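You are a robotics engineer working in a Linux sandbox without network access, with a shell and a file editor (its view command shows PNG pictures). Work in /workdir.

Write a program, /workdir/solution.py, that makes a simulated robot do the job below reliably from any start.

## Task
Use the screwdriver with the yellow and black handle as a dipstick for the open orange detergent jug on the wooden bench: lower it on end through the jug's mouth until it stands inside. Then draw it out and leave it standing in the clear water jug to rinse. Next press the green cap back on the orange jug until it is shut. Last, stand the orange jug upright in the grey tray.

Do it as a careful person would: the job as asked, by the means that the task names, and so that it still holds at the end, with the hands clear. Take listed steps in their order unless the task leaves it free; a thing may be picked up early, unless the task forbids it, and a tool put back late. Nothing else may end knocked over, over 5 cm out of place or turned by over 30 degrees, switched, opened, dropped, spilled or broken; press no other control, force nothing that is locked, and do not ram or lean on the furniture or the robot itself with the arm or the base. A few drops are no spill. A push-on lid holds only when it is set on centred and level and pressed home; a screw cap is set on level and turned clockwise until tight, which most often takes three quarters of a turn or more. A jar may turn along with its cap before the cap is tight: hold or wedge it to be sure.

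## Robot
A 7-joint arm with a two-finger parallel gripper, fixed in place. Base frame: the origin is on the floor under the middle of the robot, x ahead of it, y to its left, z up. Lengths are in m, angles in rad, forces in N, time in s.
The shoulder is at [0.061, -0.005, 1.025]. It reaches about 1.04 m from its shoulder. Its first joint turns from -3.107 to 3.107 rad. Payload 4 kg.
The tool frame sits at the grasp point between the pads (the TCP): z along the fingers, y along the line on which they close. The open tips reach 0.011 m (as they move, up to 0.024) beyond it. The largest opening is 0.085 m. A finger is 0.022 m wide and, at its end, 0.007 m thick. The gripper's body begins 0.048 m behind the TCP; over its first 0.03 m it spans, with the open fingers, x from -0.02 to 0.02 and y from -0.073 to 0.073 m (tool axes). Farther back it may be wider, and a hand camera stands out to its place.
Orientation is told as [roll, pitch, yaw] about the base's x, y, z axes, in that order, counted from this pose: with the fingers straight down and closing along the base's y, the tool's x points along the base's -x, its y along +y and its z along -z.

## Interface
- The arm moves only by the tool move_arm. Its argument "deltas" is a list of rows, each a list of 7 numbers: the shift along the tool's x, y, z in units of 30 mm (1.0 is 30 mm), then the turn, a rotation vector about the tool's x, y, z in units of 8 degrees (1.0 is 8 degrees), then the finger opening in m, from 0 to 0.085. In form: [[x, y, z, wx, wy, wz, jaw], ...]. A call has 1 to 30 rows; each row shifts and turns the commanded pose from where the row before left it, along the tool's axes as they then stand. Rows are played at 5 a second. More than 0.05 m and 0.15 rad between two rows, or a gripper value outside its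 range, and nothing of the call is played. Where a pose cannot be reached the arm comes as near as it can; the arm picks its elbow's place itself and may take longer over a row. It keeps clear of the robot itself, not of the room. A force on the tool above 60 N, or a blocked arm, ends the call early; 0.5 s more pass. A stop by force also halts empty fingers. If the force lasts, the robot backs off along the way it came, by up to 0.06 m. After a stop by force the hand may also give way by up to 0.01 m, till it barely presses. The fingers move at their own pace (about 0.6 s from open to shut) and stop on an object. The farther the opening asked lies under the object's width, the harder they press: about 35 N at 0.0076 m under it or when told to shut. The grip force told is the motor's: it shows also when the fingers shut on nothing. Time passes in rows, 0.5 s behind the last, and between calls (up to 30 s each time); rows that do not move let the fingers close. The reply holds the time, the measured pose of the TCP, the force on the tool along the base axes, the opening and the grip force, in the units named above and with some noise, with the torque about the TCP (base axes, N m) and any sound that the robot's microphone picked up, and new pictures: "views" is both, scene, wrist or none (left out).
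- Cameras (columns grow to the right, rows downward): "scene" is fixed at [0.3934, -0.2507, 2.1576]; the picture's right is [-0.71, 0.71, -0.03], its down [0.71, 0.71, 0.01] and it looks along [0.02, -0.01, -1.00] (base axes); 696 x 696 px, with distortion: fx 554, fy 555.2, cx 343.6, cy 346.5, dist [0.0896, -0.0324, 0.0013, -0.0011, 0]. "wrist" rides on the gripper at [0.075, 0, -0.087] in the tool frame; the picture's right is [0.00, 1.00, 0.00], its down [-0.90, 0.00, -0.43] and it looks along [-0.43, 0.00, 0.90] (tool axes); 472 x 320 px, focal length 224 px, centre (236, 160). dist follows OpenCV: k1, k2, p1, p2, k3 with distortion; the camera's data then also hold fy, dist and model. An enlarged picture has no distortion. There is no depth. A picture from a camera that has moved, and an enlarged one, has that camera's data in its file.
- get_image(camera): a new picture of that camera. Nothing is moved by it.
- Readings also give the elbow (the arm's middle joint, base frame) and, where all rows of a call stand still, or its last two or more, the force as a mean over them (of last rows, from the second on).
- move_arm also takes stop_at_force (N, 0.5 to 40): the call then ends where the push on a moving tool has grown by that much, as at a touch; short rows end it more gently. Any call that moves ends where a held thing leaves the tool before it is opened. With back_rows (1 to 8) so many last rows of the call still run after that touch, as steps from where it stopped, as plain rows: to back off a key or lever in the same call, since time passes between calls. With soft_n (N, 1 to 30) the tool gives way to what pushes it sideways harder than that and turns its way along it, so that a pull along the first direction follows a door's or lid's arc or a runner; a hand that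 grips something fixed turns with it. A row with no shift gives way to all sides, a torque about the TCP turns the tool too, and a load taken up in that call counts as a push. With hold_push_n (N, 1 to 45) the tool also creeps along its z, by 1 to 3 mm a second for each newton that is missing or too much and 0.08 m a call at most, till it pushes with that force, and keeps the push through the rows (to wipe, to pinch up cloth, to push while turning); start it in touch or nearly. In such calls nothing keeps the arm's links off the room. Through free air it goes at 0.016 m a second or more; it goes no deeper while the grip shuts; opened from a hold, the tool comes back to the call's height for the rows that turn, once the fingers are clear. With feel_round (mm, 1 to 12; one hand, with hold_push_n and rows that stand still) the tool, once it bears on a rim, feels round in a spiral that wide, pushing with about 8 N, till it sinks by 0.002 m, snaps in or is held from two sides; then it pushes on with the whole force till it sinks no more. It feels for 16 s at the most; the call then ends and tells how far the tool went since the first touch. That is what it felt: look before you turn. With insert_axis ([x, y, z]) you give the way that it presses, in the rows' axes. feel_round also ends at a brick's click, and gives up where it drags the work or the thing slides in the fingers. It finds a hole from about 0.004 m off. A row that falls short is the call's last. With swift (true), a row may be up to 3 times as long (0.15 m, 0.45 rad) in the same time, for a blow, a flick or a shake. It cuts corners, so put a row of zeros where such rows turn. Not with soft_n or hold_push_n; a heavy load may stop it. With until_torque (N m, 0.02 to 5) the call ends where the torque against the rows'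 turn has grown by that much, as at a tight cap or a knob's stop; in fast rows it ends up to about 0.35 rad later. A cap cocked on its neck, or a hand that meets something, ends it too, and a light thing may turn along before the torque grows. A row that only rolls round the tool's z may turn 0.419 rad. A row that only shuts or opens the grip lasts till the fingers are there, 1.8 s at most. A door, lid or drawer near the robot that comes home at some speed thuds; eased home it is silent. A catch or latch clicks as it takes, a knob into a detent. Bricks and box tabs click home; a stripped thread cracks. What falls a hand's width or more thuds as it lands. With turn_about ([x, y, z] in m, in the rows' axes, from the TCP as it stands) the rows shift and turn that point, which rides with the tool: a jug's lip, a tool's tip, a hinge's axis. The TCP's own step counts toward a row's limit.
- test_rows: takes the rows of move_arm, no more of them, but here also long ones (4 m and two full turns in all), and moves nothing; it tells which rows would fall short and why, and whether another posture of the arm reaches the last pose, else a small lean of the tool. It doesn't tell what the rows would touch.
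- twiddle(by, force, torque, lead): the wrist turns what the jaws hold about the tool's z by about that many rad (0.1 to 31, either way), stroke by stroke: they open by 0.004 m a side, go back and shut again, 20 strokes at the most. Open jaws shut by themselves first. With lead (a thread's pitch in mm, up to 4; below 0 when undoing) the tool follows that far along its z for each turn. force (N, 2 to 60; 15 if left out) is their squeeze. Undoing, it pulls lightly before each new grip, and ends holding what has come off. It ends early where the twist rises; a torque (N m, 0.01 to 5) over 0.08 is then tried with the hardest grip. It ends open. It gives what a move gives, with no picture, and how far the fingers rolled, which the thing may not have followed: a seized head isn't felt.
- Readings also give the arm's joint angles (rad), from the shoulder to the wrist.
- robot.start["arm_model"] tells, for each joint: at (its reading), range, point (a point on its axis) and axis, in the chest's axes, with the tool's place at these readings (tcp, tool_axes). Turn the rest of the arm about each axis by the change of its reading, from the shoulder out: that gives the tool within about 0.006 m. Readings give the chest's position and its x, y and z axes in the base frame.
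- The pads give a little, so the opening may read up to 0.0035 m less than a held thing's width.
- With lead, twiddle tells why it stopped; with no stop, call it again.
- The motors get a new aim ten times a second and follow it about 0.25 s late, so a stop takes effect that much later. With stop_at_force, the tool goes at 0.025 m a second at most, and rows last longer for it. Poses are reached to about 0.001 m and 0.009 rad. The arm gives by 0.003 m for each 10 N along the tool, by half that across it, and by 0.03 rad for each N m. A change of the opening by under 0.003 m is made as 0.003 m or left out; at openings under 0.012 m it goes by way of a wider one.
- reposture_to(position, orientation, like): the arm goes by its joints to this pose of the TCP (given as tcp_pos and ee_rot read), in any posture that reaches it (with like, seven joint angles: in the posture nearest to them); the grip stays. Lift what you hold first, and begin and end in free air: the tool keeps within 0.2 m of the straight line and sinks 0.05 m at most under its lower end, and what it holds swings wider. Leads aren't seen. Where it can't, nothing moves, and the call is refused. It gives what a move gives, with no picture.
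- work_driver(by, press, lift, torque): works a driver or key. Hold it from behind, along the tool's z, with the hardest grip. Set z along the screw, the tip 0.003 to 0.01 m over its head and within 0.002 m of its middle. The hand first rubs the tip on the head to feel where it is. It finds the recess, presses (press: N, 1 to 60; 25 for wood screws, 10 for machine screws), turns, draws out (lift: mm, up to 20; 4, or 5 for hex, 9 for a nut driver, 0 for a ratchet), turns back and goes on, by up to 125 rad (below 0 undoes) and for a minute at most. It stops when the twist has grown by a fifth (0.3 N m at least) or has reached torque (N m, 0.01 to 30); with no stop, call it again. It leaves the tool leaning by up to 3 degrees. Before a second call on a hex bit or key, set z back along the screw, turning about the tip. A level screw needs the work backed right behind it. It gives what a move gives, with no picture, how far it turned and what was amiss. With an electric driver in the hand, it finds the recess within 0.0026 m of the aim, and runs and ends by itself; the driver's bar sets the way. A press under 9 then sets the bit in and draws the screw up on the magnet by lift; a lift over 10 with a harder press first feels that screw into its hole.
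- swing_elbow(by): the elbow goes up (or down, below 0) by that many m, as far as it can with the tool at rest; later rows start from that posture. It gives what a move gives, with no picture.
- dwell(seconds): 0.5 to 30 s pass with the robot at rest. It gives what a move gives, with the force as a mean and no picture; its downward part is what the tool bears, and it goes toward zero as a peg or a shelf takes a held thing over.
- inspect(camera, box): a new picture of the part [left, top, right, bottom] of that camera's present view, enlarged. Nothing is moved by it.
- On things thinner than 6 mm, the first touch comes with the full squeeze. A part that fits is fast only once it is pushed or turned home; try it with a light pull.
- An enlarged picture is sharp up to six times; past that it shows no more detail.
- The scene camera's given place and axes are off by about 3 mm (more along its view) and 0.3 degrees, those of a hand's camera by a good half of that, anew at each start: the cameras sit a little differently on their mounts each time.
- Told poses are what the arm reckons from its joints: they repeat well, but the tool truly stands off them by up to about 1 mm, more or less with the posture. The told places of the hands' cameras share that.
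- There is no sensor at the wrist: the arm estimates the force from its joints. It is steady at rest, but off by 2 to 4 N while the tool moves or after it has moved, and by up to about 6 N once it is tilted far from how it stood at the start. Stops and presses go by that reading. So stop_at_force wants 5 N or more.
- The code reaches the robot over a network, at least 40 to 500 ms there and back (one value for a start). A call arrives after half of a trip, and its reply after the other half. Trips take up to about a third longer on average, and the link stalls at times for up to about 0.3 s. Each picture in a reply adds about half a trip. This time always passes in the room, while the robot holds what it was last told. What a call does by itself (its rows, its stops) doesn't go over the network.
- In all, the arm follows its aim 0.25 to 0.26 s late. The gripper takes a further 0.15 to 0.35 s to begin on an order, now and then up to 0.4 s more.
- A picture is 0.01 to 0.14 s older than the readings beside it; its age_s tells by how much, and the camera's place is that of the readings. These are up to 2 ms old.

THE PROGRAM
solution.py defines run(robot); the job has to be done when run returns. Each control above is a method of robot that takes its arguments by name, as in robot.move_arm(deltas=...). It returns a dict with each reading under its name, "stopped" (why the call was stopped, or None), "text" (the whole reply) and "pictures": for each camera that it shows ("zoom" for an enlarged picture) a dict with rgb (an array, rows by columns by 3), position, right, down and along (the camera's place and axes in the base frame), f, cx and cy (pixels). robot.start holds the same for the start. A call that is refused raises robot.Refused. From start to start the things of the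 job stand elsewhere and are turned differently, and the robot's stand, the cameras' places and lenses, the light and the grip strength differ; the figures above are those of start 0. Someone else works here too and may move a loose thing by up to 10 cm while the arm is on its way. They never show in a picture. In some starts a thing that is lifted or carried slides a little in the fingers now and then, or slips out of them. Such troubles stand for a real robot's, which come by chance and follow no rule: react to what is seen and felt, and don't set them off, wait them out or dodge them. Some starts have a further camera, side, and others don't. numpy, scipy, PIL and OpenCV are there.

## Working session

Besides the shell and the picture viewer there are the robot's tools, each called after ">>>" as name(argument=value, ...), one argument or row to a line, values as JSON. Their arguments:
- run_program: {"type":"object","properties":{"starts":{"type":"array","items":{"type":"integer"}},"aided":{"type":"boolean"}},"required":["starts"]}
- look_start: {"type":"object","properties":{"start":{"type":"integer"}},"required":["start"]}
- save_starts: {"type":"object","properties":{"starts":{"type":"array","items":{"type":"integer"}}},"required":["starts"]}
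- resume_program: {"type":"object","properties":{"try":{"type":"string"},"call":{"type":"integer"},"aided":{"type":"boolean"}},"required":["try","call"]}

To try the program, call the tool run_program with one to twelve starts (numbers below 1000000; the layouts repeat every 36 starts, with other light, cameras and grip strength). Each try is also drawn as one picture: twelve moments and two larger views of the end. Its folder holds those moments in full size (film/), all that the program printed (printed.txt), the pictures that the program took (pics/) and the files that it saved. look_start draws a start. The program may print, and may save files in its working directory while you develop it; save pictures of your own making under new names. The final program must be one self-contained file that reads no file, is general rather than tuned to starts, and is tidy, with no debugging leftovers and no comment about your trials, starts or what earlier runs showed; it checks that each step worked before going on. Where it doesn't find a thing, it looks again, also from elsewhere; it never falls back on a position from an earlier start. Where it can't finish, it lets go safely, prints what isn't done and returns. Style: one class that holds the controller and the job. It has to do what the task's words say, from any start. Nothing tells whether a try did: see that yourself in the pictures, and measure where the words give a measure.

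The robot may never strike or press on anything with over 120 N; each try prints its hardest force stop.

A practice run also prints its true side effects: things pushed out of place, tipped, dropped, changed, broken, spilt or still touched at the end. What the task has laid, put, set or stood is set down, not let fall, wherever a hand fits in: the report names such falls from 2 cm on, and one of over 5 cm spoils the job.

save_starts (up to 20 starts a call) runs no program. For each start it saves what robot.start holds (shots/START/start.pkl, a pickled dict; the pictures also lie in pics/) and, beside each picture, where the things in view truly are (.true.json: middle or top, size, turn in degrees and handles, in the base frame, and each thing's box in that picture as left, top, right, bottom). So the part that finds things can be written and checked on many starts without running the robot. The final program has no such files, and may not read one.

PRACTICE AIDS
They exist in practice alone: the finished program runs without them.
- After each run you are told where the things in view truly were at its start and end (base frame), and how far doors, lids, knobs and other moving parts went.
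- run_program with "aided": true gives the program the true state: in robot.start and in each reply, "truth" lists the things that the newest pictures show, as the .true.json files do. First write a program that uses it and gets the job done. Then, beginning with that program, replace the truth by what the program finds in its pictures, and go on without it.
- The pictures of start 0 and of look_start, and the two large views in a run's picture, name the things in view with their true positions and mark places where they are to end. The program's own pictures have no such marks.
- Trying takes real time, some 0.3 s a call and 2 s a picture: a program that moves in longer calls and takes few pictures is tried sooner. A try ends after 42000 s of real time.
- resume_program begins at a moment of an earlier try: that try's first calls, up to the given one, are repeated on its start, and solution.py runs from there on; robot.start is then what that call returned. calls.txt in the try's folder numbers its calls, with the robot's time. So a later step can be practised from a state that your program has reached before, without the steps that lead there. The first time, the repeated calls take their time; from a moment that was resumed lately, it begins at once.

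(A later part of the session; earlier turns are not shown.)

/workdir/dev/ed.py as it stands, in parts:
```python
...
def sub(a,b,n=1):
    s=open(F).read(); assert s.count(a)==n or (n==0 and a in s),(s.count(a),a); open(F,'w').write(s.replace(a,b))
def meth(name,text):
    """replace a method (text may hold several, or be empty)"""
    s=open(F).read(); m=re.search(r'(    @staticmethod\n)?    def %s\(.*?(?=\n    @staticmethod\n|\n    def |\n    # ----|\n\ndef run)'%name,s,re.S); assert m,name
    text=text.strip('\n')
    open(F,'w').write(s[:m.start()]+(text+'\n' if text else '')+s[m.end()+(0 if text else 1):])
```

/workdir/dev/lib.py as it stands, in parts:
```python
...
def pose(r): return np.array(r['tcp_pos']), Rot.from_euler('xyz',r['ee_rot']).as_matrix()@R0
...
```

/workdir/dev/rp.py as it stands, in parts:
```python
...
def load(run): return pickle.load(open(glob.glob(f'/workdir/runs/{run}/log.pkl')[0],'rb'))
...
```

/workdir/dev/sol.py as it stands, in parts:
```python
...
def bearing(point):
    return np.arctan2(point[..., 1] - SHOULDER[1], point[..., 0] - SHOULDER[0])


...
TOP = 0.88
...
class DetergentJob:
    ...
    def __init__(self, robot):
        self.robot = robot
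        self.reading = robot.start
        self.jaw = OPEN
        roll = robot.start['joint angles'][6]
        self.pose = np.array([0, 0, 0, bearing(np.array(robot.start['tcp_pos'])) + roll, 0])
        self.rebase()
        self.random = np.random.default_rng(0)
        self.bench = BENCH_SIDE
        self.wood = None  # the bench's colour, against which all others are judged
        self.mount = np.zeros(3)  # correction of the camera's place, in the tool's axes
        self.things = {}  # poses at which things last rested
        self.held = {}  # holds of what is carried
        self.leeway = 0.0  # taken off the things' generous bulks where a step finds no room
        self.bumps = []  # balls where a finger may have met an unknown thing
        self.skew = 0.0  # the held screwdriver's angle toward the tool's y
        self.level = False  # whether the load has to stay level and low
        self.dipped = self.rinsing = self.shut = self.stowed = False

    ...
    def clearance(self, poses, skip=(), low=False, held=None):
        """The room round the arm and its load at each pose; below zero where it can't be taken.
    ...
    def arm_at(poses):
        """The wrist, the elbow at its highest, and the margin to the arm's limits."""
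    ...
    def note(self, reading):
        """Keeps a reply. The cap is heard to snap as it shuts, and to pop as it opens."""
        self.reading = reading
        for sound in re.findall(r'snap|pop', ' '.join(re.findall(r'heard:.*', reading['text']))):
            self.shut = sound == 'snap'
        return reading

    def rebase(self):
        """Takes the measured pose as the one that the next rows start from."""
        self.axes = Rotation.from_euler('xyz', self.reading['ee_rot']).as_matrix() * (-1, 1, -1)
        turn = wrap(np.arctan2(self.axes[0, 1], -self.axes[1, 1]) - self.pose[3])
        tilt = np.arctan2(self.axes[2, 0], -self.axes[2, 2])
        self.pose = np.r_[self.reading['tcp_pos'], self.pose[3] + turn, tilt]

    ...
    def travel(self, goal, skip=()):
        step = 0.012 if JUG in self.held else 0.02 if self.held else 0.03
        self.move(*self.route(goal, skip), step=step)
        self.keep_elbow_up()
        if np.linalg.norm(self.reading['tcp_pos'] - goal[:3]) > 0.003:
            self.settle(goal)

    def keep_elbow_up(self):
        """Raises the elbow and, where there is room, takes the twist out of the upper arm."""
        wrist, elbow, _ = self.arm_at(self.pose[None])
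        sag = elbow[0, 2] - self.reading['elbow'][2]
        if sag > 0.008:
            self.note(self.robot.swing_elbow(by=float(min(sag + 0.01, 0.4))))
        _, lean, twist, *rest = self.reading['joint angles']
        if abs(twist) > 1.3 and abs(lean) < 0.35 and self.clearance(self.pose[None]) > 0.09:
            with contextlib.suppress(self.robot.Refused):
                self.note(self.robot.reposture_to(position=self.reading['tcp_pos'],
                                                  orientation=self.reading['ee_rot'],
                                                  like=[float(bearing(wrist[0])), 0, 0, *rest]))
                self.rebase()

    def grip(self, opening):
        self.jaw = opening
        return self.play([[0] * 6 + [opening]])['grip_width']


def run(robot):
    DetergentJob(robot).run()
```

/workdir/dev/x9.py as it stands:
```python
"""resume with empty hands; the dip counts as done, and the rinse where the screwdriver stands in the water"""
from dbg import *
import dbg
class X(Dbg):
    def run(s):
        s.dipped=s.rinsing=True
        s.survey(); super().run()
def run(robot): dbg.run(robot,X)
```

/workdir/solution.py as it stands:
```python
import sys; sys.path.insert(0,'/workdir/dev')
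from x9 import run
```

```bash
cd /workdir; cat > /tmp/q.py <<'E'
import pickle,sys,numpy as np,glob,re
sys.path.insert(0,'/workdir/dev')
np.set_printoptions(precision=2,suppress=True,linewidth=200)
for d,rng in (('037_start201',range(22,29)),('037_start203',range(20,28))):
    L=pickle.load(open('runs/'+d+'/log.pkl','rb'))
    for i in rng: print(i,L[i]['tag'][-50:],np.array(L[i]['reading']['joint angles']),L[i]['state']['pose'])
L=pickle.load(open('runs/037_start209/log.pkl','rb'))
for i,l in enumerate(L):
    q=np.array(l['reading']['joint angles'])
    if abs(q[4])>1.5: print(i,l['tag'][-50:],q,l['state']['pose'])
E
timeout 500 python /tmp/q.py; grep -n -B8 "PIC 26 " runs/037_start201/log.txt | cut -c1-200;  grep -n -B8 "PIC 24 " runs/037_start203/log.txt | cut -c1-200
```

```text
22 survey [-0.08  0.16  0.02  1.11  0.32  1.46 -0.65] [ 0.53 -0.14  1.27 -0.79  0.53]
23 survey [-0.48 -0.05  0.41  1.32 -0.03  1.35  0.1 ] [ 0.34 -0.33  1.27 -0.79  0.51]
24 survey [-1.15  0.32  0.79  0.96 -0.69  1.65  0.93] [ 0.15 -0.52  1.27 -0.79  0.52]
25 nd_driver_in/take_driver/draw_driver_from/approach [ 0.03  1.38  1.63  2.1  -2.92  0.21  1.56] [ 0.23 -0.57  1.06 -1.87  1.52]
26 survey [-0.2   0.16 -0.14  1.11 -2.78 -1.47  2.46] [ 0.53 -0.14  1.27 -0.79  0.53]
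27 survey [ 0.83 -0.39  1.1   1.34 -2.57 -1.48  2.77] [ 0.34 -0.33  1.27 -0.79  0.52]
28 survey [ 1.11 -0.97  0.7   0.97 -1.7  -2.05  3.06] [ 0.15 -0.52  1.27 -0.79  0.53]
20 survey [-0.37  0.08 -0.42  1.2   0.41  1.5  -0.78] [ 0.5  -0.11  1.27 -0.79  0.52]
21 survey [-0.77 -0.16  0.14  1.43 -0.04  1.36  0.12] [ 0.31 -0.3   1.27 -0.79  0.52]
22 survey [-1.21  0.22  0.72  1.06 -0.61  1.63  0.99] [ 0.12 -0.49  1.27 -0.79  0.52]
23 nd_driver_in/take_driver/draw_driver_from/approach [ 0.17  0.17  0.96  2.34 -3.06  0.55  2.94] [ 0.47 -0.37  1.1  -0.79  1.24]
24 rinse/stand_driver_in/take_driver [-0.93  0.11 -0.26  1.65 -2.65 -0.26  2.64] [ 0.53 -0.43  1.26 -0.79  1.15]
25 rinse/stand_driver_in/look_aslant_at [-1.    0.64  0.06  0.63 -2.72 -1.81  1.77] [ 0.24 -0.55  1.18 -2.53  0.45]
26 rinse/stand_driver_in [-0.99  0.25  0.18  1.56 -1.94 -0.81  1.62] [ 0.11 -0.63  1.24 -2.02  1.18]
27 rinse/stand_driver_in [-1.16  0.33  0.03  1.56 -2.26 -0.8   1.82] [ 0.12 -0.62  1.12 -2.02  0.87]
22 nd_driver_in/take_driver/draw_driver_from/approach [-0.39  0.16  0.04  2.26  2.15  0.71 -2.52] [ 0.46 -0.36  1.1  -1.05  1.23]
24 nd_driver_in/take_driver/draw_driver_from/approach [-0.37  0.17  0.05  2.27  2.16  0.73 -2.55] [ 0.46 -0.36  1.1  -1.05  1.24]
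29 nd_driver_in/take_driver/draw_driver_from/approach [-0.4   0.16  0.02  2.27  2.15  0.73 -2.52] [ 0.46 -0.36  1.1  -1.04  1.24]
31 nd_driver_in/take_driver/draw_driver_from/approach [-0.38  0.16  0.04  2.27  2.14  0.72 -2.52] [ 0.46 -0.36  1.1  -1.05  1.23]
36 nd_driver_in/take_driver/draw_driver_from/approach [-0.97  0.11 -0.22  2.35  3.06  0.55 -3.06] [ 0.44 -0.37  1.1  -0.79  1.24]
38 nd_driver_in/take_driver/draw_driver_from/approach [-0.45  0.16 -0.04  2.26  2.13  0.74 -2.5 ] [ 0.46 -0.36  1.1  -1.05  1.23]
43 nd_driver_in/take_driver/draw_driver_from/approach [-0.97  0.11 -0.21  2.34  3.08  0.54 -3.07] [ 0.44 -0.38  1.1  -0.79  1.23]
45 nd_driver_in/take_driver/draw_driver_from/approach [-0.91  0.11 -0.16  2.35  3.06  0.56 -3.06] [ 0.44 -0.38  1.1  -0.79  1.24]
50 nd_driver_in/take_driver/draw_driver_from/approach [-0.69  0.17 -0.3   2.25  2.1   0.76 -2.45] [ 0.46 -0.36  1.1  -1.05  1.22]
52 nd_driver_in/take_driver/draw_driver_from/approach [-1.22  0.12 -0.48  2.34  3.03  0.55 -3.  ] [ 0.44 -0.38  1.1  -0.79  1.24]
134-236 ELBOW sag 0.31 q3 1.7 > 1.6 
135-237 PIC 25 rinse/stand_driver_in/take_driver/draw_driver_from/approach
136-237   loc screwdriver False [ 0.21  -0.65   1.079  1.163  1.185] moved [0 0 0]
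137-237 TROUBLE Trouble: the screwdriver is not seen where it was
138-237 CLEAR ['standing the screwdriver in the water jug', 'pressing the cap shut', 'standing the orange jug in the tray']
139-238  grip 0.085 0.0848 0.1
140-243  mv survey/travel [ 0.533 -0.143  1.267 -0.788  0.52 ] 1 err [ 0  0 -1] [-0.1, -0.2, -0.4] 0.0848 
141-251 ELBOW sag 0.01 q3 1.9 > -0.1 
142:252 PIC 26 survey
125-210  grip 0.065 0.0648 0.0
126-217  mv rinse/stand_driver_in/take_driver/draw_driver_from/approach/travel [ 0.468 -0.365  1.099 -0.785  1.241] 1 err [ 0 -1  0] [3.3, 1.5, 1.3] 0.0648 
127-218 PIC 23 rinse/stand_driver_in/take_driver/draw_driver_from/approach
128-218   loc screwdriver True [ 0.53  -0.426  1.094  2.521  1.482] moved [ 1 -1  0] err [-1  0 -1] -9
129-222  mv rinse/stand_driver_in/take_driver/draw_driver_from/lower [ 0.523 -0.42   1.073 -0.785  1.241] 1 err [ 0 -1 -1] [2.1, 1.3, 1.8] 0.0648 
130-223  grip 0 0.0328 22.0
131-225  mv rinse/stand_driver_in/take_driver/draw_driver_from/lower [ 0.53  -0.426  1.096 -0.785  1.153] 1 err [ 0 -1 -1] [1.7, 0.7, -0.8] 0.0328 
132-232  mv rinse/stand_driver_in/take_driver/draw_driver_from/lower [ 0.53  -0.426  1.261 -0.785  1.153] 1 err [-1  0 -1] [3.6, 1.4, -0.1] 0.0328 
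133:233 PIC 24 rinse/stand_driver_in/take_driver
```

```bash
cd /workdir
cat > dev/x10.py <<'E'
"""does reposture undo a flipped wrist?"""
from dbg import *
import dbg
class X(Dbg):
    def run(s):
        print(s.reading['joint angles'], s.pose)
        s.travel(np.array([0.495,-0.114,1.267,-0.785,0.52]))
        q=s.reading['joint angles']; print(q)
        wrist=s.arm_at(s.pose[None])[0][0]
        b=float(bearing(wrist))
        try:
            r=s.robot.reposture_to(position=s.reading['tcp_pos'],orientation=s.reading['ee_rot'],like=[b,0,0,q[3],0,1.5,float(s.pose[3]-b)])
            print(r['text'])
        except s.robot.Refused as e: print('refused',e)
def run(robot): dbg.run(robot,X)
E
printf "import sys; sys.path.insert(0,'/workdir/dev')\nfrom x10 import run\n" > solution.py
```

```text
(no output)
```

>>> resume_program(
  try="037_start203",
  call=131,
)

```text
start 203: the program ran to its end; ended at 307 s after 2 calls; force stops 0; side effects: jug/cap tipped; picture: runs/043_start203/film.png
truly, at the start (base frame, m): flat screwdriver middle [0.312, -0.477, 0.895], turned -172.0 degrees; detergent jug middle [0.555, -0.419, 0.962], turned 44.0 degrees; water jug middle [0.127, -0.616, 0.955], turned 57.0 degrees; odds and ends tray middle [0.689, -0.105, 0.895], turned 74.0 degrees; detergent jug cap middle [0.544, -0.234, 0.899], turned 135.0 degrees
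truly, at the end (base frame, m): flat screwdriver middle [0.106, -0.654, 0.988], turned 62.0 degrees; detergent jug middle [0.555, -0.419, 0.962], turned 44.0 degrees; water jug middle [0.127, -0.616, 0.955], turned 57.0 degrees; odds and ends tray middle [0.689, -0.105, 0.895], turned 74.0 degrees; detergent jug cap middle [0.526, -0.315, 0.916], turned 102.0 degrees; tap seal middle [0.741, -0.441, 1.211], turned -139.0 degrees; felt pad middle [0.854, -0.328, 1.211], turned -132.0 degrees; bumper middle [0.743, -0.439, 1.141], turned -127.0 degrees; machine bolts drawer middle [0.817, -0.403, 1.294], slid to 0.0 (shut 0.0, open 0.105); wire nuts drawer middle [0.817, -0.403, 1.224], slid to 0.0 (shut 0.0, open 0.105); hex nuts drawer middle [0.762, -0.458, 1.294], slid to 0.0 (shut 0.0, open 0.105); tap seals drawer middle [0.762, -0.458, 1.224], slid to 0.0 (shut 0.0, open 0.105); long screws drawer middle [0.872, -0.348, 1.294], slid to 0.0 (shut 0.0, open 0.105); felt pads drawer middle [0.872, -0.348, 1.224], slid to -0.0 (shut 0.0, open 0.105); cable clips drawer middle [0.817, -0.403, 1.154], slid to -0.0 (shut 0.0, open 0.105)
truly, parts that move: spacers drawer slides from 0 (shut) to 105 (open) mm: -0 at the start, -0 to -0 on the way, -0 at the end; eye screws drawer slides from 0 (shut) to 105 (open) mm: 0 at the start, 0 to 0 on the way, 0 at the end; end caps drawer slides from 0 (shut) to 105 (open) mm: 0 at the start, 0 to 0 on the way, 0 at the end; brass screws drawer slides from 0 (shut) to 105 (open) mm: 0 at the start, 0 to 0 on the way, 0 at the end; large plugs drawer slides from 0 (shut) to 105 (open) mm: 0 at the start, 0 to 0 on the way, 0 at the end; bumpers drawer slides from 0 (shut) to 105 (open) mm: -0 at the start, -0 to -0 on the way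, -0 at the end; shelf pins drawer slides from 0 (shut) to 105 (open) mm: 0 at the start, 0 to 0 on the way, 0 at the end; hose washers drawer slides from 0 (shut) to 105 (open) mm: 0 at the start, 0 to 0 on the way, 0 at the end
[-1.353, 0.398, -1.049, 1.478, -2.578, -1.044, 2.639] [ 0.49  -0.336  1.107 -0.733  0.468]
[-0.967, 0.159, -1.157, 1.201, -2.587, -1.536, 2.276]
time_s: 306.6
tcp_pos: [0.4937, -0.1145, 1.268]
ee_rot: [-0.009, 0.524, 2.358]
ft_force: [2.3, 1.2, 0.2]
moment: [0.03, 0.46, -0.12]
grip_width: 0.0853
grasp_force: 0.0
joint angles: [0.058, 0.049, 0.091, 1.229, 0.339, 1.466, -0.716]
elbow: [0.0811, -0.004, 1.4449]
chest position: [-0.0, -0.0, 1.0247]
chest axes: [[1.0, 0.0, 0.0], [0.0, 1.0, 0.0], [0.0, 0.0, 1.0]]
```

```bash
cd /workdir; cp dev/sol.py dev/sol_v10.py; cat dev/ed.py; cat > /tmp/e.py <<'E'
import sys; sys.path.insert(0,'/workdir/dev')
from ed import *
sub("""                    step()
                    self.leeway = 0.0
""","""                    step()
                    self.leeway = 0.0
                    if self.wrist_is_flipped():
                        break  # the next survey turns it back
""")
meth('keep_elbow_up','''    def keep_elbow_up(self):
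        """Raises the elbow and, where there is room, takes a twist out of the arm or the wrist."""
        wrist, elbow, _ = self.arm_at(self.pose[None])
        sag = elbow[0, 2] - self.reading['elbow'][2]
        if sag > 0.008:
            self.note(self.robot.swing_elbow(by=float(min(sag + 0.01, 0.4))))
        _, lean, twist, *rest = self.reading['joint angles']
        turn, twisted = float(bearing(wrist[0])), abs(twist) > 1.3 and abs(lean) < 0.35
        if self.wrist_is_flipped() and self.pose[2] > TOP + 0.38 and not self.held:
            rest[1:], twisted = (0, -rest[2], float(self.pose[3] - turn)), True
        if twisted and self.clearance(self.pose[None]) > 0.09:
            with contextlib.suppress(self.robot.Refused):
                self.note(self.robot.reposture_to(position=self.reading['tcp_pos'],
                                                  orientation=self.reading['ee_rot'],
                                                  like=[turn, 0, 0, *rest]))
                self.rebase()

    def wrist_is_flipped(self):
        """Whether the wrist is bent backward, which soon brings its joints to their ends."""
        return self.reading['joint angles'][5] < 0
''')
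E
timeout 60 python /tmp/e.py; diff dev/sol_v10.py dev/sol.py; printf "import sys; sys.path.insert(0,'/workdir/dev')\nfrom x9 import run\n" > solution.py
```

```text
import re
F='/workdir/dev/sol.py'
def sub(a,b,n=1):
    s=open(F).read(); assert s.count(a)==n or (n==0 and a in s),(s.count(a),a); open(F,'w').write(s.replace(a,b))
def meth(name,text):
    """replace a method (text may hold several, or be empty)"""
    s=open(F).read(); m=re.search(r'(    @staticmethod\n)?    def %s\(.*?(?=\n    @staticmethod\n|\n    def |\n    # ----|\n\ndef run)'%name,s,re.S); assert m,name
    text=text.strip('\n')
    open(F,'w').write(s[:m.start()]+(text+'\n' if text else '')+s[m.end()+(0 if text else 1):])
265a266,267
>                     if self.wrist_is_flipped():
>                         break  # the next survey turns it back
1302c1304
<         """Raises the elbow and, where there is room, takes the twist out of the upper arm."""
---
>         """Raises the elbow and, where there is room, takes a twist out of the arm or the wrist."""
1308c1310,1313
<         if abs(twist) > 1.3 and abs(lean) < 0.35 and self.clearance(self.pose[None]) > 0.09:
---
>         turn, twisted = float(bearing(wrist[0])), abs(twist) > 1.3 and abs(lean) < 0.35
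>         if self.wrist_is_flipped() and self.pose[2] > TOP + 0.38 and not self.held:
>             rest[1:], twisted = (0, -rest[2], float(self.pose[3] - turn)), True
>         if twisted and self.clearance(self.pose[None]) > 0.09:
1312c1317
<                                                   like=[float(bearing(wrist[0])), 0, 0, *rest]))
---
>                                                   like=[turn, 0, 0, *rest]))
1313a1319,1322
> 
>     def wrist_is_flipped(self):
>         """Whether the wrist is bent backward, which soon brings its joints to their ends."""
>         return self.reading['joint angles'][5] < 0
```

>>> resume_program(
  try="037_start203",
  call=131,
)

```text
start 203: the program ran to its end; ended at 601 s after 142 calls; force stops 0; side effects: none; picture: runs/044_start203/film.png
truly, at the start (base frame, m): flat screwdriver middle [0.312, -0.477, 0.895], turned -172.0 degrees; detergent jug middle [0.555, -0.419, 0.962], turned 44.0 degrees; water jug middle [0.127, -0.616, 0.955], turned 57.0 degrees; odds and ends tray middle [0.689, -0.105, 0.895], turned 74.0 degrees; detergent jug cap middle [0.544, -0.234, 0.899], turned 135.0 degrees
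truly, at the end (base frame, m): flat screwdriver middle [0.106, -0.654, 0.988], turned 62.0 degrees; detergent jug middle [0.688, -0.095, 0.966], turned 78.0 degrees; water jug middle [0.127, -0.616, 0.955], turned 57.0 degrees; odds and ends tray middle [0.689, -0.105, 0.895], turned 74.0 degrees
truly, parts that move: spacers drawer slides from 0 (shut) to 105 (open) mm: -0 at the start, -0 to -0 on the way, -0 at the end; eye screws drawer slides from 0 (shut) to 105 (open) mm: 0 at the start, 0 to 0 on the way, 0 at the end; end caps drawer slides from 0 (shut) to 105 (open) mm: 0 at the start, 0 to 0 on the way, 0 at the end; brass screws drawer slides from 0 (shut) to 105 (open) mm: 0 at the start, 0 to 0 on the way, 0 at the end; large plugs drawer slides from 0 (shut) to 105 (open) mm: 0 at the start, 0 to 0 on the way, 0 at the end; bumpers drawer slides from 0 (shut) to 105 (open) mm: -0 at the start, -0 to -0 on the way, -0 at the end; shelf pins drawer slides from 0 (shut) to 105 (open) mm: 0 at the start, 0 to 0 on the way, 0 at the end; hose washers drawer slides from 0 (shut) to 105 (open) mm: 0 at the start, 0 to 0 on the way, 0 at the end
352 Trouble: no pose of the arm has room
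```

```bash
cd /workdir; grep -n "ELBOW\|TROUBLE" runs/044_start203/log.txt | head -20; awk 'length>100' dev/sol.py | wc -l; cp dev/sol.py solution.py; cp dev/sol.py dev/sol_v11.py; python -c "import ast;ast.parse(open('solution.py').read())"
```

```text
6:325 ELBOW sag 0.03 q3 1.7 > 0.1 
30:352 TROUBLE Trouble: no pose of the arm has room
83:451 ELBOW sag 0.06 q3 1.1 > 0.4 
0
```

>>> run_program(
  starts=[123,124,125,126,127,128,129,130,131,132,133,134],
)

```text
start 123: the program ran to its end; ended at 397 s after 179 calls; force stops 0; side effects: none; picture: runs/045_start123/film.png
truly, at the start (base frame, m): flat screwdriver middle [0.353, -0.521, 0.895], turned -32.0 degrees; detergent jug middle [0.53, -0.378, 0.962], turned -39.0 degrees; water jug middle [0.211, -0.641, 0.955], turned 143.0 degrees; odds and ends tray middle [0.762, -0.126, 0.895], turned 103.0 degrees; detergent jug cap middle [0.547, -0.231, 0.899], turned 135.0 degrees
truly, at the end (base frame, m): flat screwdriver middle [0.222, -0.679, 0.987], turned 66.0 degrees; detergent jug middle [0.775, -0.129, 0.966], turned -41.0 degrees; water jug middle [0.211, -0.642, 0.955], turned 144.0 degrees; odds and ends tray middle [0.762, -0.126, 0.895], turned 103.0 degrees
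truly, parts that move: wall plugs drawer slides from 0 (shut) to 105 (open) mm: -0 at the start, -0 to -0 on the way, -0 at the end; hose washers drawer slides from 0 (shut) to 105 (open) mm: 0 at the start, 0 to 0 on the way, 0 at the end; end caps drawer slides from 0 (shut) to 105 (open) mm: 0 at the start, 0 to 0 on the way, 0 at the end; sandpaper drawer slides from 0 (shut) to 320 (open) mm: 0 at the start, 0 to 0 on the way, 0 at the end; brass screws drawer slides from 0 (shut) to 105 (open) mm: 0 at the start, 0 to 0 on the way, 0 at the end; spacers drawer slides from 0 (shut) to 105 (open) mm: -0 at the start, -0 to -0 on the way, -0 at the end; driver drawer slides from 0 (shut) to 320 (open) mm: 0 at the start, 0 to 0 on the way, 0 at the end; eye screws drawer slides from 0 (shut) to 105 (open) mm: 0 at the start, 0 to 0 on the way, 0 at the end
Trouble: the cap is not seen where it was

start 124: the program ran to its end; ended at 278 s after 134 calls; force stops 0; side effects: none; picture: runs/045_start124/film.png
truly, at the start (base frame, m): flat screwdriver middle [0.255, -0.491, 0.895], turned -58.0 degrees; detergent jug middle [0.344, -0.39, 0.962], turned 52.0 degrees; water jug middle [0.08, -0.729, 0.955], turned -29.0 degrees; odds and ends tray middle [0.714, -0.069, 0.895], turned -48.0 degrees; tea lights box middle [0.686, 0.23, 1.36], turned -46.0 degrees
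truly, at the end (base frame, m): flat screwdriver middle [0.065, -0.741, 0.988], turned 114.0 degrees; detergent jug middle [0.722, -0.059, 0.966], turned 99.0 degrees; water jug middle [0.08, -0.729, 0.955], turned -29.0 degrees; odds and ends tray middle [0.714, -0.069, 0.895], turned -48.0 degrees
truly, parts that move: wall plugs drawer slides from 0 (shut) to 105 (open) mm: -0 at the start, -0 to -0 on the way, -0 at the end; hose washers drawer slides from 0 (shut) to 105 (open) mm: 0 at the start, 0 to 0 on the way, 0 at the end; sandpaper drawer slides from 0 (shut) to 320 (open) mm: 0 at the start, 0 to 0 on the way, 0 at the end; end caps drawer slides from 0 (shut) to 105 (open) mm: 0 at the start, 0 to 0 on the way, 0 at the end; brass screws drawer slides from 0 (shut) to 105 (open) mm: 0 at the start, 0 to 0 on the way, 0 at the end; eye screws drawer slides from 0 (shut) to 105 (open) mm: 0 at the start, 0 to 0 on the way, 0 at the end; spacers drawer slides from 0 (shut) to 105 (open) mm: -0 at the start, -0 to -0 on the way, -0 at the end; shelf pins drawer slides from 0 (shut) to 105 (open) mm: 0 at the start, 0 to 0 on the way, 0 at the end

start 125: the program ran to its end; ended at 393 s after 159 calls; force stops 0; side effects: jug tipped; spilled 9 ml or g; something was spilt; picture: runs/045_start125/film.png
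truly, at the start (base frame, m): flat screwdriver middle [0.32, -0.42, 0.895], turned -104.0 degrees; detergent jug middle [0.546, -0.334, 0.962], turned 128.0 degrees; water jug middle [0.141, -0.594, 0.955], turned 135.0 degrees; odds and ends tray middle [0.769, -0.117, 0.895], turned -110.0 degrees; detergent jug cap middle [0.575, -0.203, 0.899], turned 135.0 degrees
truly, at the end (base frame, m): flat screwdriver middle [0.142, -0.633, 0.989], turned 67.0 degrees; detergent jug middle [0.459, -0.388, 0.918], turned 145.0 degrees; water jug middle [0.138, -0.596, 0.955], turned 137.0 degrees; odds and ends tray middle [0.769, -0.117, 0.895], turned -110.0 degrees; detergent jug cap middle [0.606, -0.097, 0.899], turned 169.0 degrees; freezer bags box middle [0.9, 0.087, 1.355], turned -44.0 degrees; pillar candle middle [0.857, 0.154, 0.98], turned -45.0 degrees; pillar candle middle [0.932, 0.08, 0.98], turned -45.0 degrees; tape measure middle [0.76, -0.385, 0.913], turned 135.0 degrees; tea lights box middle [0.722, 0.266, 1.36], turned -46.0 degrees; pillar candle middle [0.783, 0.228, 0.98], turned -45.0 degrees; pillar candle middle [1.006, 0.005, 0.98], turned -45.0 degrees; stray wall plug middle [0.898, -0.304, 0.885], turned 135.0 degrees; stray hex nut middle [0.849, -0.354, 0.884], turned 135.0 degrees
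truly, parts that move: sandpaper drawer slides from 0 (shut) to 320 (open) mm: 0 at the start, 0 to 0 on the way, 0 at the end; driver drawer slides from 0 (shut) to 320 (open) mm: 0 at the start, 0 to 0 on the way, 0 at the end; end caps drawer slides from 0 (shut) to 105 (open) mm: 0 at the start, 0 to 0 on the way, 0 at the end; wall plugs drawer slides from 0 (shut) to 105 (open) mm: -0 at the start, -0 to -0 on the way, -0 at the end; hose washers drawer slides from 0 (shut) to 105 (open) mm: 0 at the start, 0 to 0 on the way, 0 at the end; flat washers drawer slides from 0 (shut) to 105 (open) mm: 0 at the start, 0 to 0 on the way, 0 at the end; shelf pins drawer slides from 0 (shut) to 105 (open) mm: 0 at the start, 0 to 0 on the way, 0 at the end; brass screws drawer slides from 0 (shut) to 105 (open) mm: 0 at the start, 0 to 0 on the way, 0 at the end
Trouble: the orange jug is not seen where it was
Trouble: not seen: orange jug
Trouble: not seen: orange jug
Trouble: not seen: orange jug
Trouble: not seen: orange jug
Trouble: not seen: orange jug
Not done: pressing the cap shut
Not done: standing the orange jug in the tray

start 126: the program ran to its end; ended at 243 s after 116 calls; force stops 0; side effects: none; picture: runs/045_start126/film.png
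truly, at the start (base frame, m): flat screwdriver middle [0.265, -0.368, 0.895], turned 41.0 degrees; detergent jug middle [0.382, -0.494, 0.962], turned 128.0 degrees; water jug middle [0.043, -0.616, 0.955], turned 133.0 degrees; odds and ends tray middle [0.637, -0.043, 0.895], turned -137.0 degrees; detergent jug cap middle [0.439, -0.268, 0.899], turned 135.0 degrees
truly, at the end (base frame, m): flat screwdriver middle [0.045, -0.65, 0.988], turned 56.0 degrees; detergent jug middle [0.625, -0.032, 0.966], turned -172.0 degrees; water jug middle [0.043, -0.616, 0.955], turned 133.0 degrees; odds and ends tray middle [0.637, -0.043, 0.895], turned -137.0 degrees
truly, parts that move: machine bolts drawer slides from 0 (shut) to 105 (open) mm: 0 at the start, 0 to 0 on the way, 0 at the end; wire nuts drawer slides from 0 (shut) to 105 (open) mm: 0 at the start, 0 to 0 on the way, 0 at the end; hex nuts drawer slides from 0 (shut) to 105 (open) mm: 0 at the start, 0 to 0 on the way, 0 at the end; tap seals drawer slides from 0 (shut) to 105 (open) mm: 0 at the start, 0 to 0 on the way, 0 at the end; long screws drawer slides from 0 (shut) to 105 (open) mm: 0 at the start, 0 to 0 on the way, 0 at the end; felt pads drawer slides from 0 (shut) to 105 (open) mm: -0 at the start, -0 to -0 on the way, -0 at the end; cable clips drawer slides from 0 (shut) to 105 (open) mm: -0 at the start, -0 to -0 on the way, -0 at the end; bumpers drawer slides from 0 (shut) to 105 (open) mm: -0 at the start, -0 to -0 on the way, -0 at the end

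start 127: the program ran to its end; ended at 265 s after 126 calls; force stops 0; side effects: none; picture: runs/045_start127/film.png
truly, at the start (base frame, m): flat screwdriver middle [0.315, -0.46, 0.895], turned 38.0 degrees; detergent jug middle [0.366, -0.594, 0.962], turned 75.0 degrees; water jug middle [0.149, -0.713, 0.955], turned -75.0 degrees; odds and ends tray middle [0.792, -0.242, 0.895], turned -66.0 degrees
truly, at the end (base frame, m): flat screwdriver middle [0.133, -0.718, 0.99], turned 63.0 degrees; detergent jug middle [0.789, -0.234, 0.966], turned 115.0 degrees; water jug middle [0.149, -0.713, 0.955], turned -75.0 degrees; odds and ends tray middle [0.792, -0.242, 0.895], turned -66.0 degrees
truly, parts that move: sandpaper drawer slides from 0 (shut) to 320 (open) mm: 0 at the start, 0 to 0 on the way, 0 at the end; end caps drawer slides from 0 (shut) to 105 (open) mm: 0 at the start, 0 to 0 on the way, 0 at the end; driver drawer slides from 0 (shut) to 320 (open) mm: 0 at the start, 0 to 0 on the way, 0 at the end; spacers drawer slides from 0 (shut) to 105 (open) mm: -0 at the start, -0 to -0 on the way, -0 at the end; large plugs drawer slides from 0 (shut) to 105 (open) mm: 0 at the start, 0 to 0 on the way, 0 at the end; fender washers drawer slides from 0 (shut) to 105 (open) mm: 0 at the start, 0 to 0 on the way, 0 at the end; lock nuts drawer slides from 0 (shut) to 105 (open) mm: 0 at the start, 0 to 0 on the way, 0 at the end

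start 128: the program ran to its end; ended at 264 s after 118 calls; force stops 0; side effects: none; picture: runs/045_start128/film.png
truly, at the start (base frame, m): flat screwdriver middle [0.228, -0.412, 0.895], turned -135.0 degrees; detergent jug middle [0.325, -0.478, 0.962], turned -47.0 degrees; water jug middle [0.062, -0.597, 0.955], turned 51.0 degrees; odds and ends tray middle [0.665, -0.035, 0.895], turned -57.0 degrees; detergent jug cap middle [0.483, -0.172, 0.899], turned 135.0 degrees; hose washer middle [0.634, -0.478, 1.211], turned -139.0 degrees; wall plug middle [0.632, -0.48, 1.284], turned -127.0 degrees; shelf pin middle [0.688, -0.423, 1.213], turned -144.0 degrees; flat washer middle [0.686, -0.425, 1.28], turned -144.0 degrees; brass screw middle [0.632, -0.48, 1.144], turned -128.0 degrees; eye screw middle [0.69, -0.422, 1.141], turned -144.0 degrees
truly, at the end (base frame, m): flat screwdriver middle [0.034, -0.632, 0.989], turned 61.0 degrees; detergent jug middle [0.675, -0.037, 0.966], turned -40.0 degrees; water jug middle [0.062, -0.597, 0.955], turned 51.0 degrees; odds and ends tray middle [0.665, -0.035, 0.895], turned -57.0 degrees
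truly, parts that move: hex nuts drawer slides from 0 (shut) to 105 (open) mm: 0 at the start, 0 to 0 on the way, 0 at the end; tap seals drawer slides from 0 (shut) to 105 (open) mm: 0 at the start, 0 to 0 on the way, 0 at the end; wall plugs drawer slides from 0 (shut) to 105 (open) mm: -0 at the start, -0 to -0 on the way, -0 at the end; hose washers drawer slides from 0 (shut) to 105 (open) mm: 0 at the start, 0 to 0 on the way, 0 at the end; brass screws drawer slides from 0 (shut) to 105 (open) mm: 0 at the start, 0 to 0 on the way, 0 at the end; flat washers drawer slides from 0 (shut) to 105 (open) mm: 0 at the start, 0 to 0 on the way, 0 at the end; sandpaper drawer slides from 0 (shut) to 320 (open) mm: 0 at the start, 0 to 0 on the way, 0 at the end; end caps drawer slides from 0 (shut) to 105 (open) mm: 0 at the start, 0 to 0 on the way, 0 at the end

start 129: the program ran to its end; ended at 269 s after 128 calls; force stops 0; side effects: none; picture: runs/045_start129/film.png
truly, at the start (base frame, m): flat screwdriver middle [0.405, -0.568, 0.895], turned -65.0 degrees; detergent jug middle [0.526, -0.465, 0.962], turned 127.0 degrees; water jug middle [0.162, -0.711, 0.955], turned -166.0 degrees; odds and ends tray middle [0.748, -0.252, 0.895], turned -64.0 degrees
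truly, at the end (base frame, m): flat screwdriver middle [0.178, -0.728, 0.988], turned 64.0 degrees; detergent jug middle [0.745, -0.244, 0.966], turned 116.0 degrees; water jug middle [0.162, -0.712, 0.955], turned -166.0 degrees; odds and ends tray middle [0.748, -0.252, 0.895], turned -64.0 degrees
truly, parts that move: end caps drawer slides from 0 (shut) to 105 (open) mm: 0 at the start, 0 to 0 on the way, 0 at the end; brass screws drawer slides from 0 (shut) to 105 (open) mm: 0 at the start, 0 to 0 on the way, 0 at the end; sandpaper drawer slides from 0 (shut) to 320 (open) mm: 0 at the start, 0 to 0 on the way, 0 at the end; driver drawer slides from 0 (shut) to 320 (open) mm: 0 at the start, 0 to 0 on the way, 0 at the end; hose washers drawer slides from 0 (shut) to 105 (open) mm: 0 at the start, 0 to 0 on the way, 0 at the end; wall plugs drawer slides from 0 (shut) to 105 (open) mm: -0 at the start, -0 to -0 on the way, -0 at the end; flat washers drawer slides from 0 (shut) to 105 (open) mm: 0 at the start, 0 to 0 on the way, 0 at the end; shelf pins drawer slides from 0 (shut) to 105 (open) mm: 0 at the start, 0 to 0 on the way, 0 at the end

start 130: the program ran to its end; ended at 222 s after 111 calls; force stops 0; side effects: none; picture: runs/045_start130/film.png
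truly, at the start (base frame, m): flat screwdriver middle [0.342, -0.534, 0.895], turned -81.0 degrees; detergent jug middle [0.589, -0.391, 0.962], turned -132.0 degrees; water jug middle [0.161, -0.666, 0.955], turned 162.0 degrees; odds and ends tray middle [0.769, -0.179, 0.895], turned -76.0 degrees; detergent jug cap middle [0.523, -0.282, 0.899], turned 135.0 degrees; hose washer middle [0.669, -0.584, 1.211], turned -139.0 degrees; wall plug middle [0.667, -0.586, 1.284], turned -127.0 degrees; flat washer middle [0.721, -0.532, 1.28], turned -144.0 degrees
truly, at the end (base frame, m): flat screwdriver middle [0.175, -0.694, 0.989], turned 71.0 degrees; detergent jug middle [0.754, -0.184, 0.966], turned -114.0 degrees; water jug middle [0.161, -0.666, 0.955], turned 162.0 degrees; odds and ends tray middle [0.769, -0.179, 0.895], turned -76.0 degrees
truly, parts that move: sandpaper drawer slides from 0 (shut) to 320 (open) mm: 0 at the start, 0 to 0 on the way, 0 at the end; end caps drawer slides from 0 (shut) to 105 (open) mm: 0 at the start, 0 to 0 on the way, 0 at the end; brass screws drawer slides from 0 (shut) to 105 (open) mm: 0 at the start, 0 to 0 on the way, 0 at the end; hose washers drawer slides from 0 (shut) to 105 (open) mm: 0 at the start, 0 to 0 on the way, 0 at the end; driver drawer slides from 0 (shut) to 320 (open) mm: 0 at the start, 0 to 0 on the way, 0 at the end; spacers drawer slides from 0 (shut) to 105 (open) mm: -0 at the start, -0 to -0 on the way, -0 at the end; wall plugs drawer slides from 0 (shut) to 105 (open) mm: -0 at the start, -0 to -0 on the way, -0 at the end; eye screws drawer slides from 0 (shut) to 105 (open) mm: 0 at the start, 0 to 0 on the way, 0 at the end

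start 131: the program ran to its end; ended at 270 s after 124 calls; force stops 0; side effects: none; picture: runs/045_start131/film.png
truly, at the start (base frame, m): flat screwdriver middle [0.312, -0.477, 0.895], turned -172.0 degrees; detergent jug middle [0.555, -0.419, 0.962], turned 44.0 degrees; water jug middle [0.127, -0.616, 0.955], turned 57.0 degrees; odds and ends tray middle [0.689, -0.105, 0.895], turned 75.0 degrees
truly, at the end (base frame, m): flat screwdriver middle [0.106, -0.655, 0.988], turned 64.0 degrees; detergent jug middle [0.688, -0.095, 0.966], turned 78.0 degrees; water jug middle [0.127, -0.616, 0.955], turned 57.0 degrees; odds and ends tray middle [0.689, -0.105, 0.895], turned 75.0 degrees
truly, parts that move: machine bolts drawer slides from 0 (shut) to 105 (open) mm: 0 at the start, 0 to 0 on the way, 0 at the end; wire nuts drawer slides from 0 (shut) to 105 (open) mm: 0 at the start, 0 to 0 on the way, 0 at the end; hex nuts drawer slides from 0 (shut) to 105 (open) mm: 0 at the start, 0 to 0 on the way, 0 at the end; tap seals drawer slides from 0 (shut) to 105 (open) mm: 0 at the start, 0 to 0 on the way, 0 at the end; wall plugs drawer slides from 0 (shut) to 105 (open) mm: -0 at the start, -0 to -0 on the way, -0 at the end; hose washers drawer slides from 0 (shut) to 105 (open) mm: 0 at the start, 0 to 0 on the way, 0 at the end; sandpaper drawer slides from 0 (shut) to 320 (open) mm: 0 at the start, 0 to 0 on the way, 0 at the end; end caps drawer slides from 0 (shut) to 105 (open) mm: 0 at the start, 0 to 0 on the way, 0 at the end

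start 132: the program ran to its end; ended at 313 s after 149 calls; force stops 0; side effects: none; picture: runs/045_start132/film.png
truly, at the start (base frame, m): flat screwdriver middle [0.313, -0.529, 0.895], turned -180.0 degrees; detergent jug middle [0.512, -0.489, 0.962], turned -41.0 degrees; water jug middle [0.098, -0.728, 0.955], turned 128.0 degrees; odds and ends tray middle [0.712, -0.264, 0.895], turned -155.0 degrees
truly, at the end (base frame, m): flat screwdriver middle [0.098, -0.767, 0.99], turned 61.0 degrees; detergent jug middle [0.719, -0.27, 0.966], turned -7.0 degrees; water jug middle [0.098, -0.728, 0.955], turned 128.0 degrees; odds and ends tray middle [0.712, -0.264, 0.895], turned -155.0 degrees
truly, parts that move: sandpaper drawer slides from 0 (shut) to 320 (open) mm: 0 at the start, 0 to 0 on the way, 0 at the end; end caps drawer slides from 0 (shut) to 105 (open) mm: 0 at the start, 0 to 0 on the way, 0 at the end; spacers drawer slides from 0 (shut) to 105 (open) mm: -0 at the start, -0 to -0 on the way, -0 at the end; driver drawer slides from 0 (shut) to 320 (open) mm: 0 at the start, 0 to 0 on the way, 0 at the end; large plugs drawer slides from 0 (shut) to 105 (open) mm: 0 at the start, 0 to 0 on the way, 0 at the end; fender washers drawer slides from 0 (shut) to 105 (open) mm: 0 at the start, 0 to 0 on the way, 0 at the end; lock nuts drawer slides from 0 (shut) to 105 (open) mm: 0 at the start, 0 to 0 on the way, 0 at the end; carriage bolts drawer slides from 0 (shut) to 105 (open) mm: -0 at the start, -0 to -0 on the way, -0 at the end
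Trouble: the screwdriver slipped from the fingers

start 133: the program ran to its end; ended at 306 s after 126 calls; force stops 0; side effects: none; picture: runs/045_start133/film.png
truly, at the start (base frame, m): flat screwdriver middle [0.489, -0.484, 0.895], turned -144.0 degrees; detergent jug middle [0.446, -0.374, 0.962], turned 35.0 degrees; water jug middle [0.152, -0.663, 0.955], turned -56.0 degrees; odds and ends tray middle [0.708, -0.139, 0.895], turned -80.0 degrees; detergent jug cap middle [0.567, -0.281, 0.899], turned 135.0 degrees
truly, at the end (base frame, m): flat screwdriver middle [0.129, -0.665, 0.989], turned 68.0 degrees; detergent jug middle [0.719, -0.131, 0.966], turned 68.0 degrees; water jug middle [0.152, -0.663, 0.955], turned -56.0 degrees; odds and ends tray middle [0.708, -0.139, 0.895], turned -80.0 degrees
truly, parts that move: driver drawer slides from 0 (shut) to 320 (open) mm: 0 at the start, 0 to 0 on the way, 0 at the end; sandpaper drawer slides from 0 (shut) to 320 (open) mm: 0 at the start, 0 to 0 on the way, 0 at the end; wall plugs drawer slides from 0 (shut) to 105 (open) mm: -0 at the start, -0 to -0 on the way, -0 at the end; hose washers drawer slides from 0 (shut) to 105 (open) mm: 0 at the start, 0 to 0 on the way, 0 at the end; brass screws drawer slides from 0 (shut) to 105 (open) mm: 0 at the start, 0 to 0 on the way, 0 at the end; shelf pins drawer slides from 0 (shut) to 105 (open) mm: 0 at the start, 0 to 0 on the way, 0 at the end; eye screws drawer slides from 0 (shut) to 105 (open) mm: 0 at the start, 0 to 0 on the way, 0 at the end; end caps drawer slides from 0 (shut) to 105 (open) mm: 0 at the start, 0 to 0 on the way, 0 at the end

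start 134: the program ran to its end; ended at 318 s after 146 calls; force stops 0; side effects: none; picture: runs/045_start134/film.png
truly, at the start (base frame, m): flat screwdriver middle [0.322, -0.516, 0.895], turned -77.0 degrees; detergent jug middle [0.364, -0.303, 0.962], turned 175.0 degrees; water jug middle [0.11, -0.582, 0.955], turned 93.0 degrees; odds and ends tray middle [0.618, -0.27, 0.895], turned 46.0 degrees; detergent jug cap middle [0.499, -0.209, 0.899], turned 135.0 degrees; hose washer middle [0.598, -0.513, 1.211], turned -139.0 degrees; eye screw middle [0.654, -0.457, 1.141], turned -144.0 degrees; hose washers drawer middle [0.616, -0.533, 1.224], slid to 0.0 (shut 0.0, open 0.105); wall plugs drawer middle [0.616, -0.533, 1.294], slid to -0.0 (shut 0.0, open 0.105); brass screws drawer middle [0.616, -0.533, 1.154], slid to 0.0 (shut 0.0, open 0.105)
truly, at the end (base frame, m): flat screwdriver middle [0.102, -0.623, 0.988], turned 69.0 degrees; detergent jug middle [0.603, -0.266, 0.966], turned -171.0 degrees; water jug middle [0.11, -0.582, 0.955], turned 93.0 degrees; odds and ends tray middle [0.618, -0.27, 0.895], turned 46.0 degrees
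truly, parts that move: hose washers drawer slides from 0 (shut) to 105 (open) mm: 0 at the start, 0 to 0 on the way, 0 at the end; wall plugs drawer slides from 0 (shut) to 105 (open) mm: -0 at the start, -0 to -0 on the way, -0 at the end; brass screws drawer slides from 0 (shut) to 105 (open) mm: 0 at the start, 0 to 0 on the way, 0 at the end; machine bolts drawer slides from 0 (shut) to 105 (open) mm: 0 at the start, 0 to 0 on the way, 0 at the end; wire nuts drawer slides from 0 (shut) to 105 (open) mm: 0 at the start, 0 to 0 on the way, 0 at the end; hex nuts drawer slides from 0 (shut) to 105 (open) mm: 0 at the start, 0 to 0 on the way, 0 at the end; tap seals drawer slides from 0 (shut) to 105 (open) mm: 0 at the start, 0 to 0 on the way, 0 at the end; long screws drawer slides from 0 (shut) to 105 (open) mm: 0 at the start, 0 to 0 on the way, 0 at the end
Trouble: the orange jug is not seen where it was
```

```bash
cd /workdir; ls runs/045_start125/pics | grep png | tr '\n' ' '; cat dev/mp.py; sed -n 60,130p runs/045_start125/calls.txt | tr '\n' ';'
```

```text
000_scene.png 000_wrist.png 008_wrist.png 010_wrist.png 014_wrist.png 017_wrist.png 021_wrist.png 026_wrist.png 029_wrist.png 032_wrist.png 043_wrist.png 047_wrist.png 055_wrist.png 060_wrist.png 063_wrist.png 074_wrist.png 077_wrist.png 080_wrist.png 084_wrist.png 088_wrist.png 090_wrist.png 093_wrist.png 095_wrist.png 099_wrist.png 101_wrist.png 103_wrist.png 106_wrist.png 109_wrist.png 111_wrist.png 116_wrist.png 119_wrist.png 123_wrist.png 126_wrist.png 129_wrist.png 140_wrist.png 142_wrist.png 145_wrist.png 148_wrist.png 150_wrist.png 153_wrist.png 155_wrist.png 158_wrist.png 161_wrist.png 165_wrist.png 168_wrist.png 170_wrist.png 172_wrist.png 174_wrist.png 178_wrist.png 180_wrist.png 182_wrist.png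 185_wrist.png 188_wrist.png 190_wrist.png 192_wrist.png """mp.py COLS run n,n,.. : montage of a run's own wrist pictures"""
import sys,cv2,json,numpy as np
from rp import label,grid
ims=[]
for n in sys.argv[3].split(','):
    f=f'/workdir/runs/{sys.argv[2]}/pics/{int(n):03d}_wrist'; c=json.load(open(f+'.json'))
    ims.append(label(cv2.imread(f+'.png')[...,::-1],n+' cam '+str(np.round(c['position'],3))))
grid(ims,int(sys.argv[1]))
60 143.2 s move_arm;61 145.4 s move_arm;62 146.3 s move_arm;63 149.7 s move_arm;64 151.4 s move_arm;65 152.3 s move_arm;66 153.8 s move_arm;67 157.6 s move_arm;68 158.4 s move_arm;69 162.3 s move_arm;70 163.1 s move_arm;71 166.9 s move_arm;72 167.7 s move_arm;73 171.4 s move_arm;74 172.2 s move_arm;75 178.3 s move_arm;76 179.7 s swing_elbow;77 180.5 s move_arm;78 183.5 s move_arm;79 184.3 s move_arm;80 187.6 s move_arm;81 188.4 s move_arm;82 191.5 s move_arm;83 192.3 s move_arm;84 202.5 s move_arm;85 203.3 s move_arm;86 207.0 s move_arm;87 207.9 s move_arm;88 211.6 s move_arm;89 213.1 s swing_elbow;90 214.1 s move_arm;91 219.9 s move_arm;92 221.8 s swing_elbow;93 222.6 s move_arm;94 225.7 s move_arm;95 226.6 s move_arm;96 229.9 s move_arm;97 230.8 s move_arm;98 234.1 s move_arm;99 235.4 s swing_elbow;100 236.3 s move_arm;101 251.4 s move_arm;102 252.7 s move_arm;103 257.8 s move_arm;104 263.2 s move_arm;105 264.4 s move_arm;106 265.7 s move_arm;107 268.5 s move_arm;108 275.8 s reposture_to;109 276.6 s move_arm;110 279.4 s move_arm;111 280.2 s move_arm;112 283.1 s move_arm;113 283.9 s move_arm;114 288.7 s move_arm;115 290.3 s swing_elbow;116 291.1 s move_arm;117 293.4 s move_arm;118 294.3 s move_arm;119 296.6 s move_arm;120 297.4 s move_arm;121 299.8 s move_arm;122 300.6 s move_arm;123 309.3 s move_arm;124 311.0 s move_arm;125 311.9 s move_arm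;126 314.4 s move_arm;127 315.2 s move_arm;128 318.1 s move_arm;129 319.8 s swing_elbow;130 326.0 s reposture_to;
```

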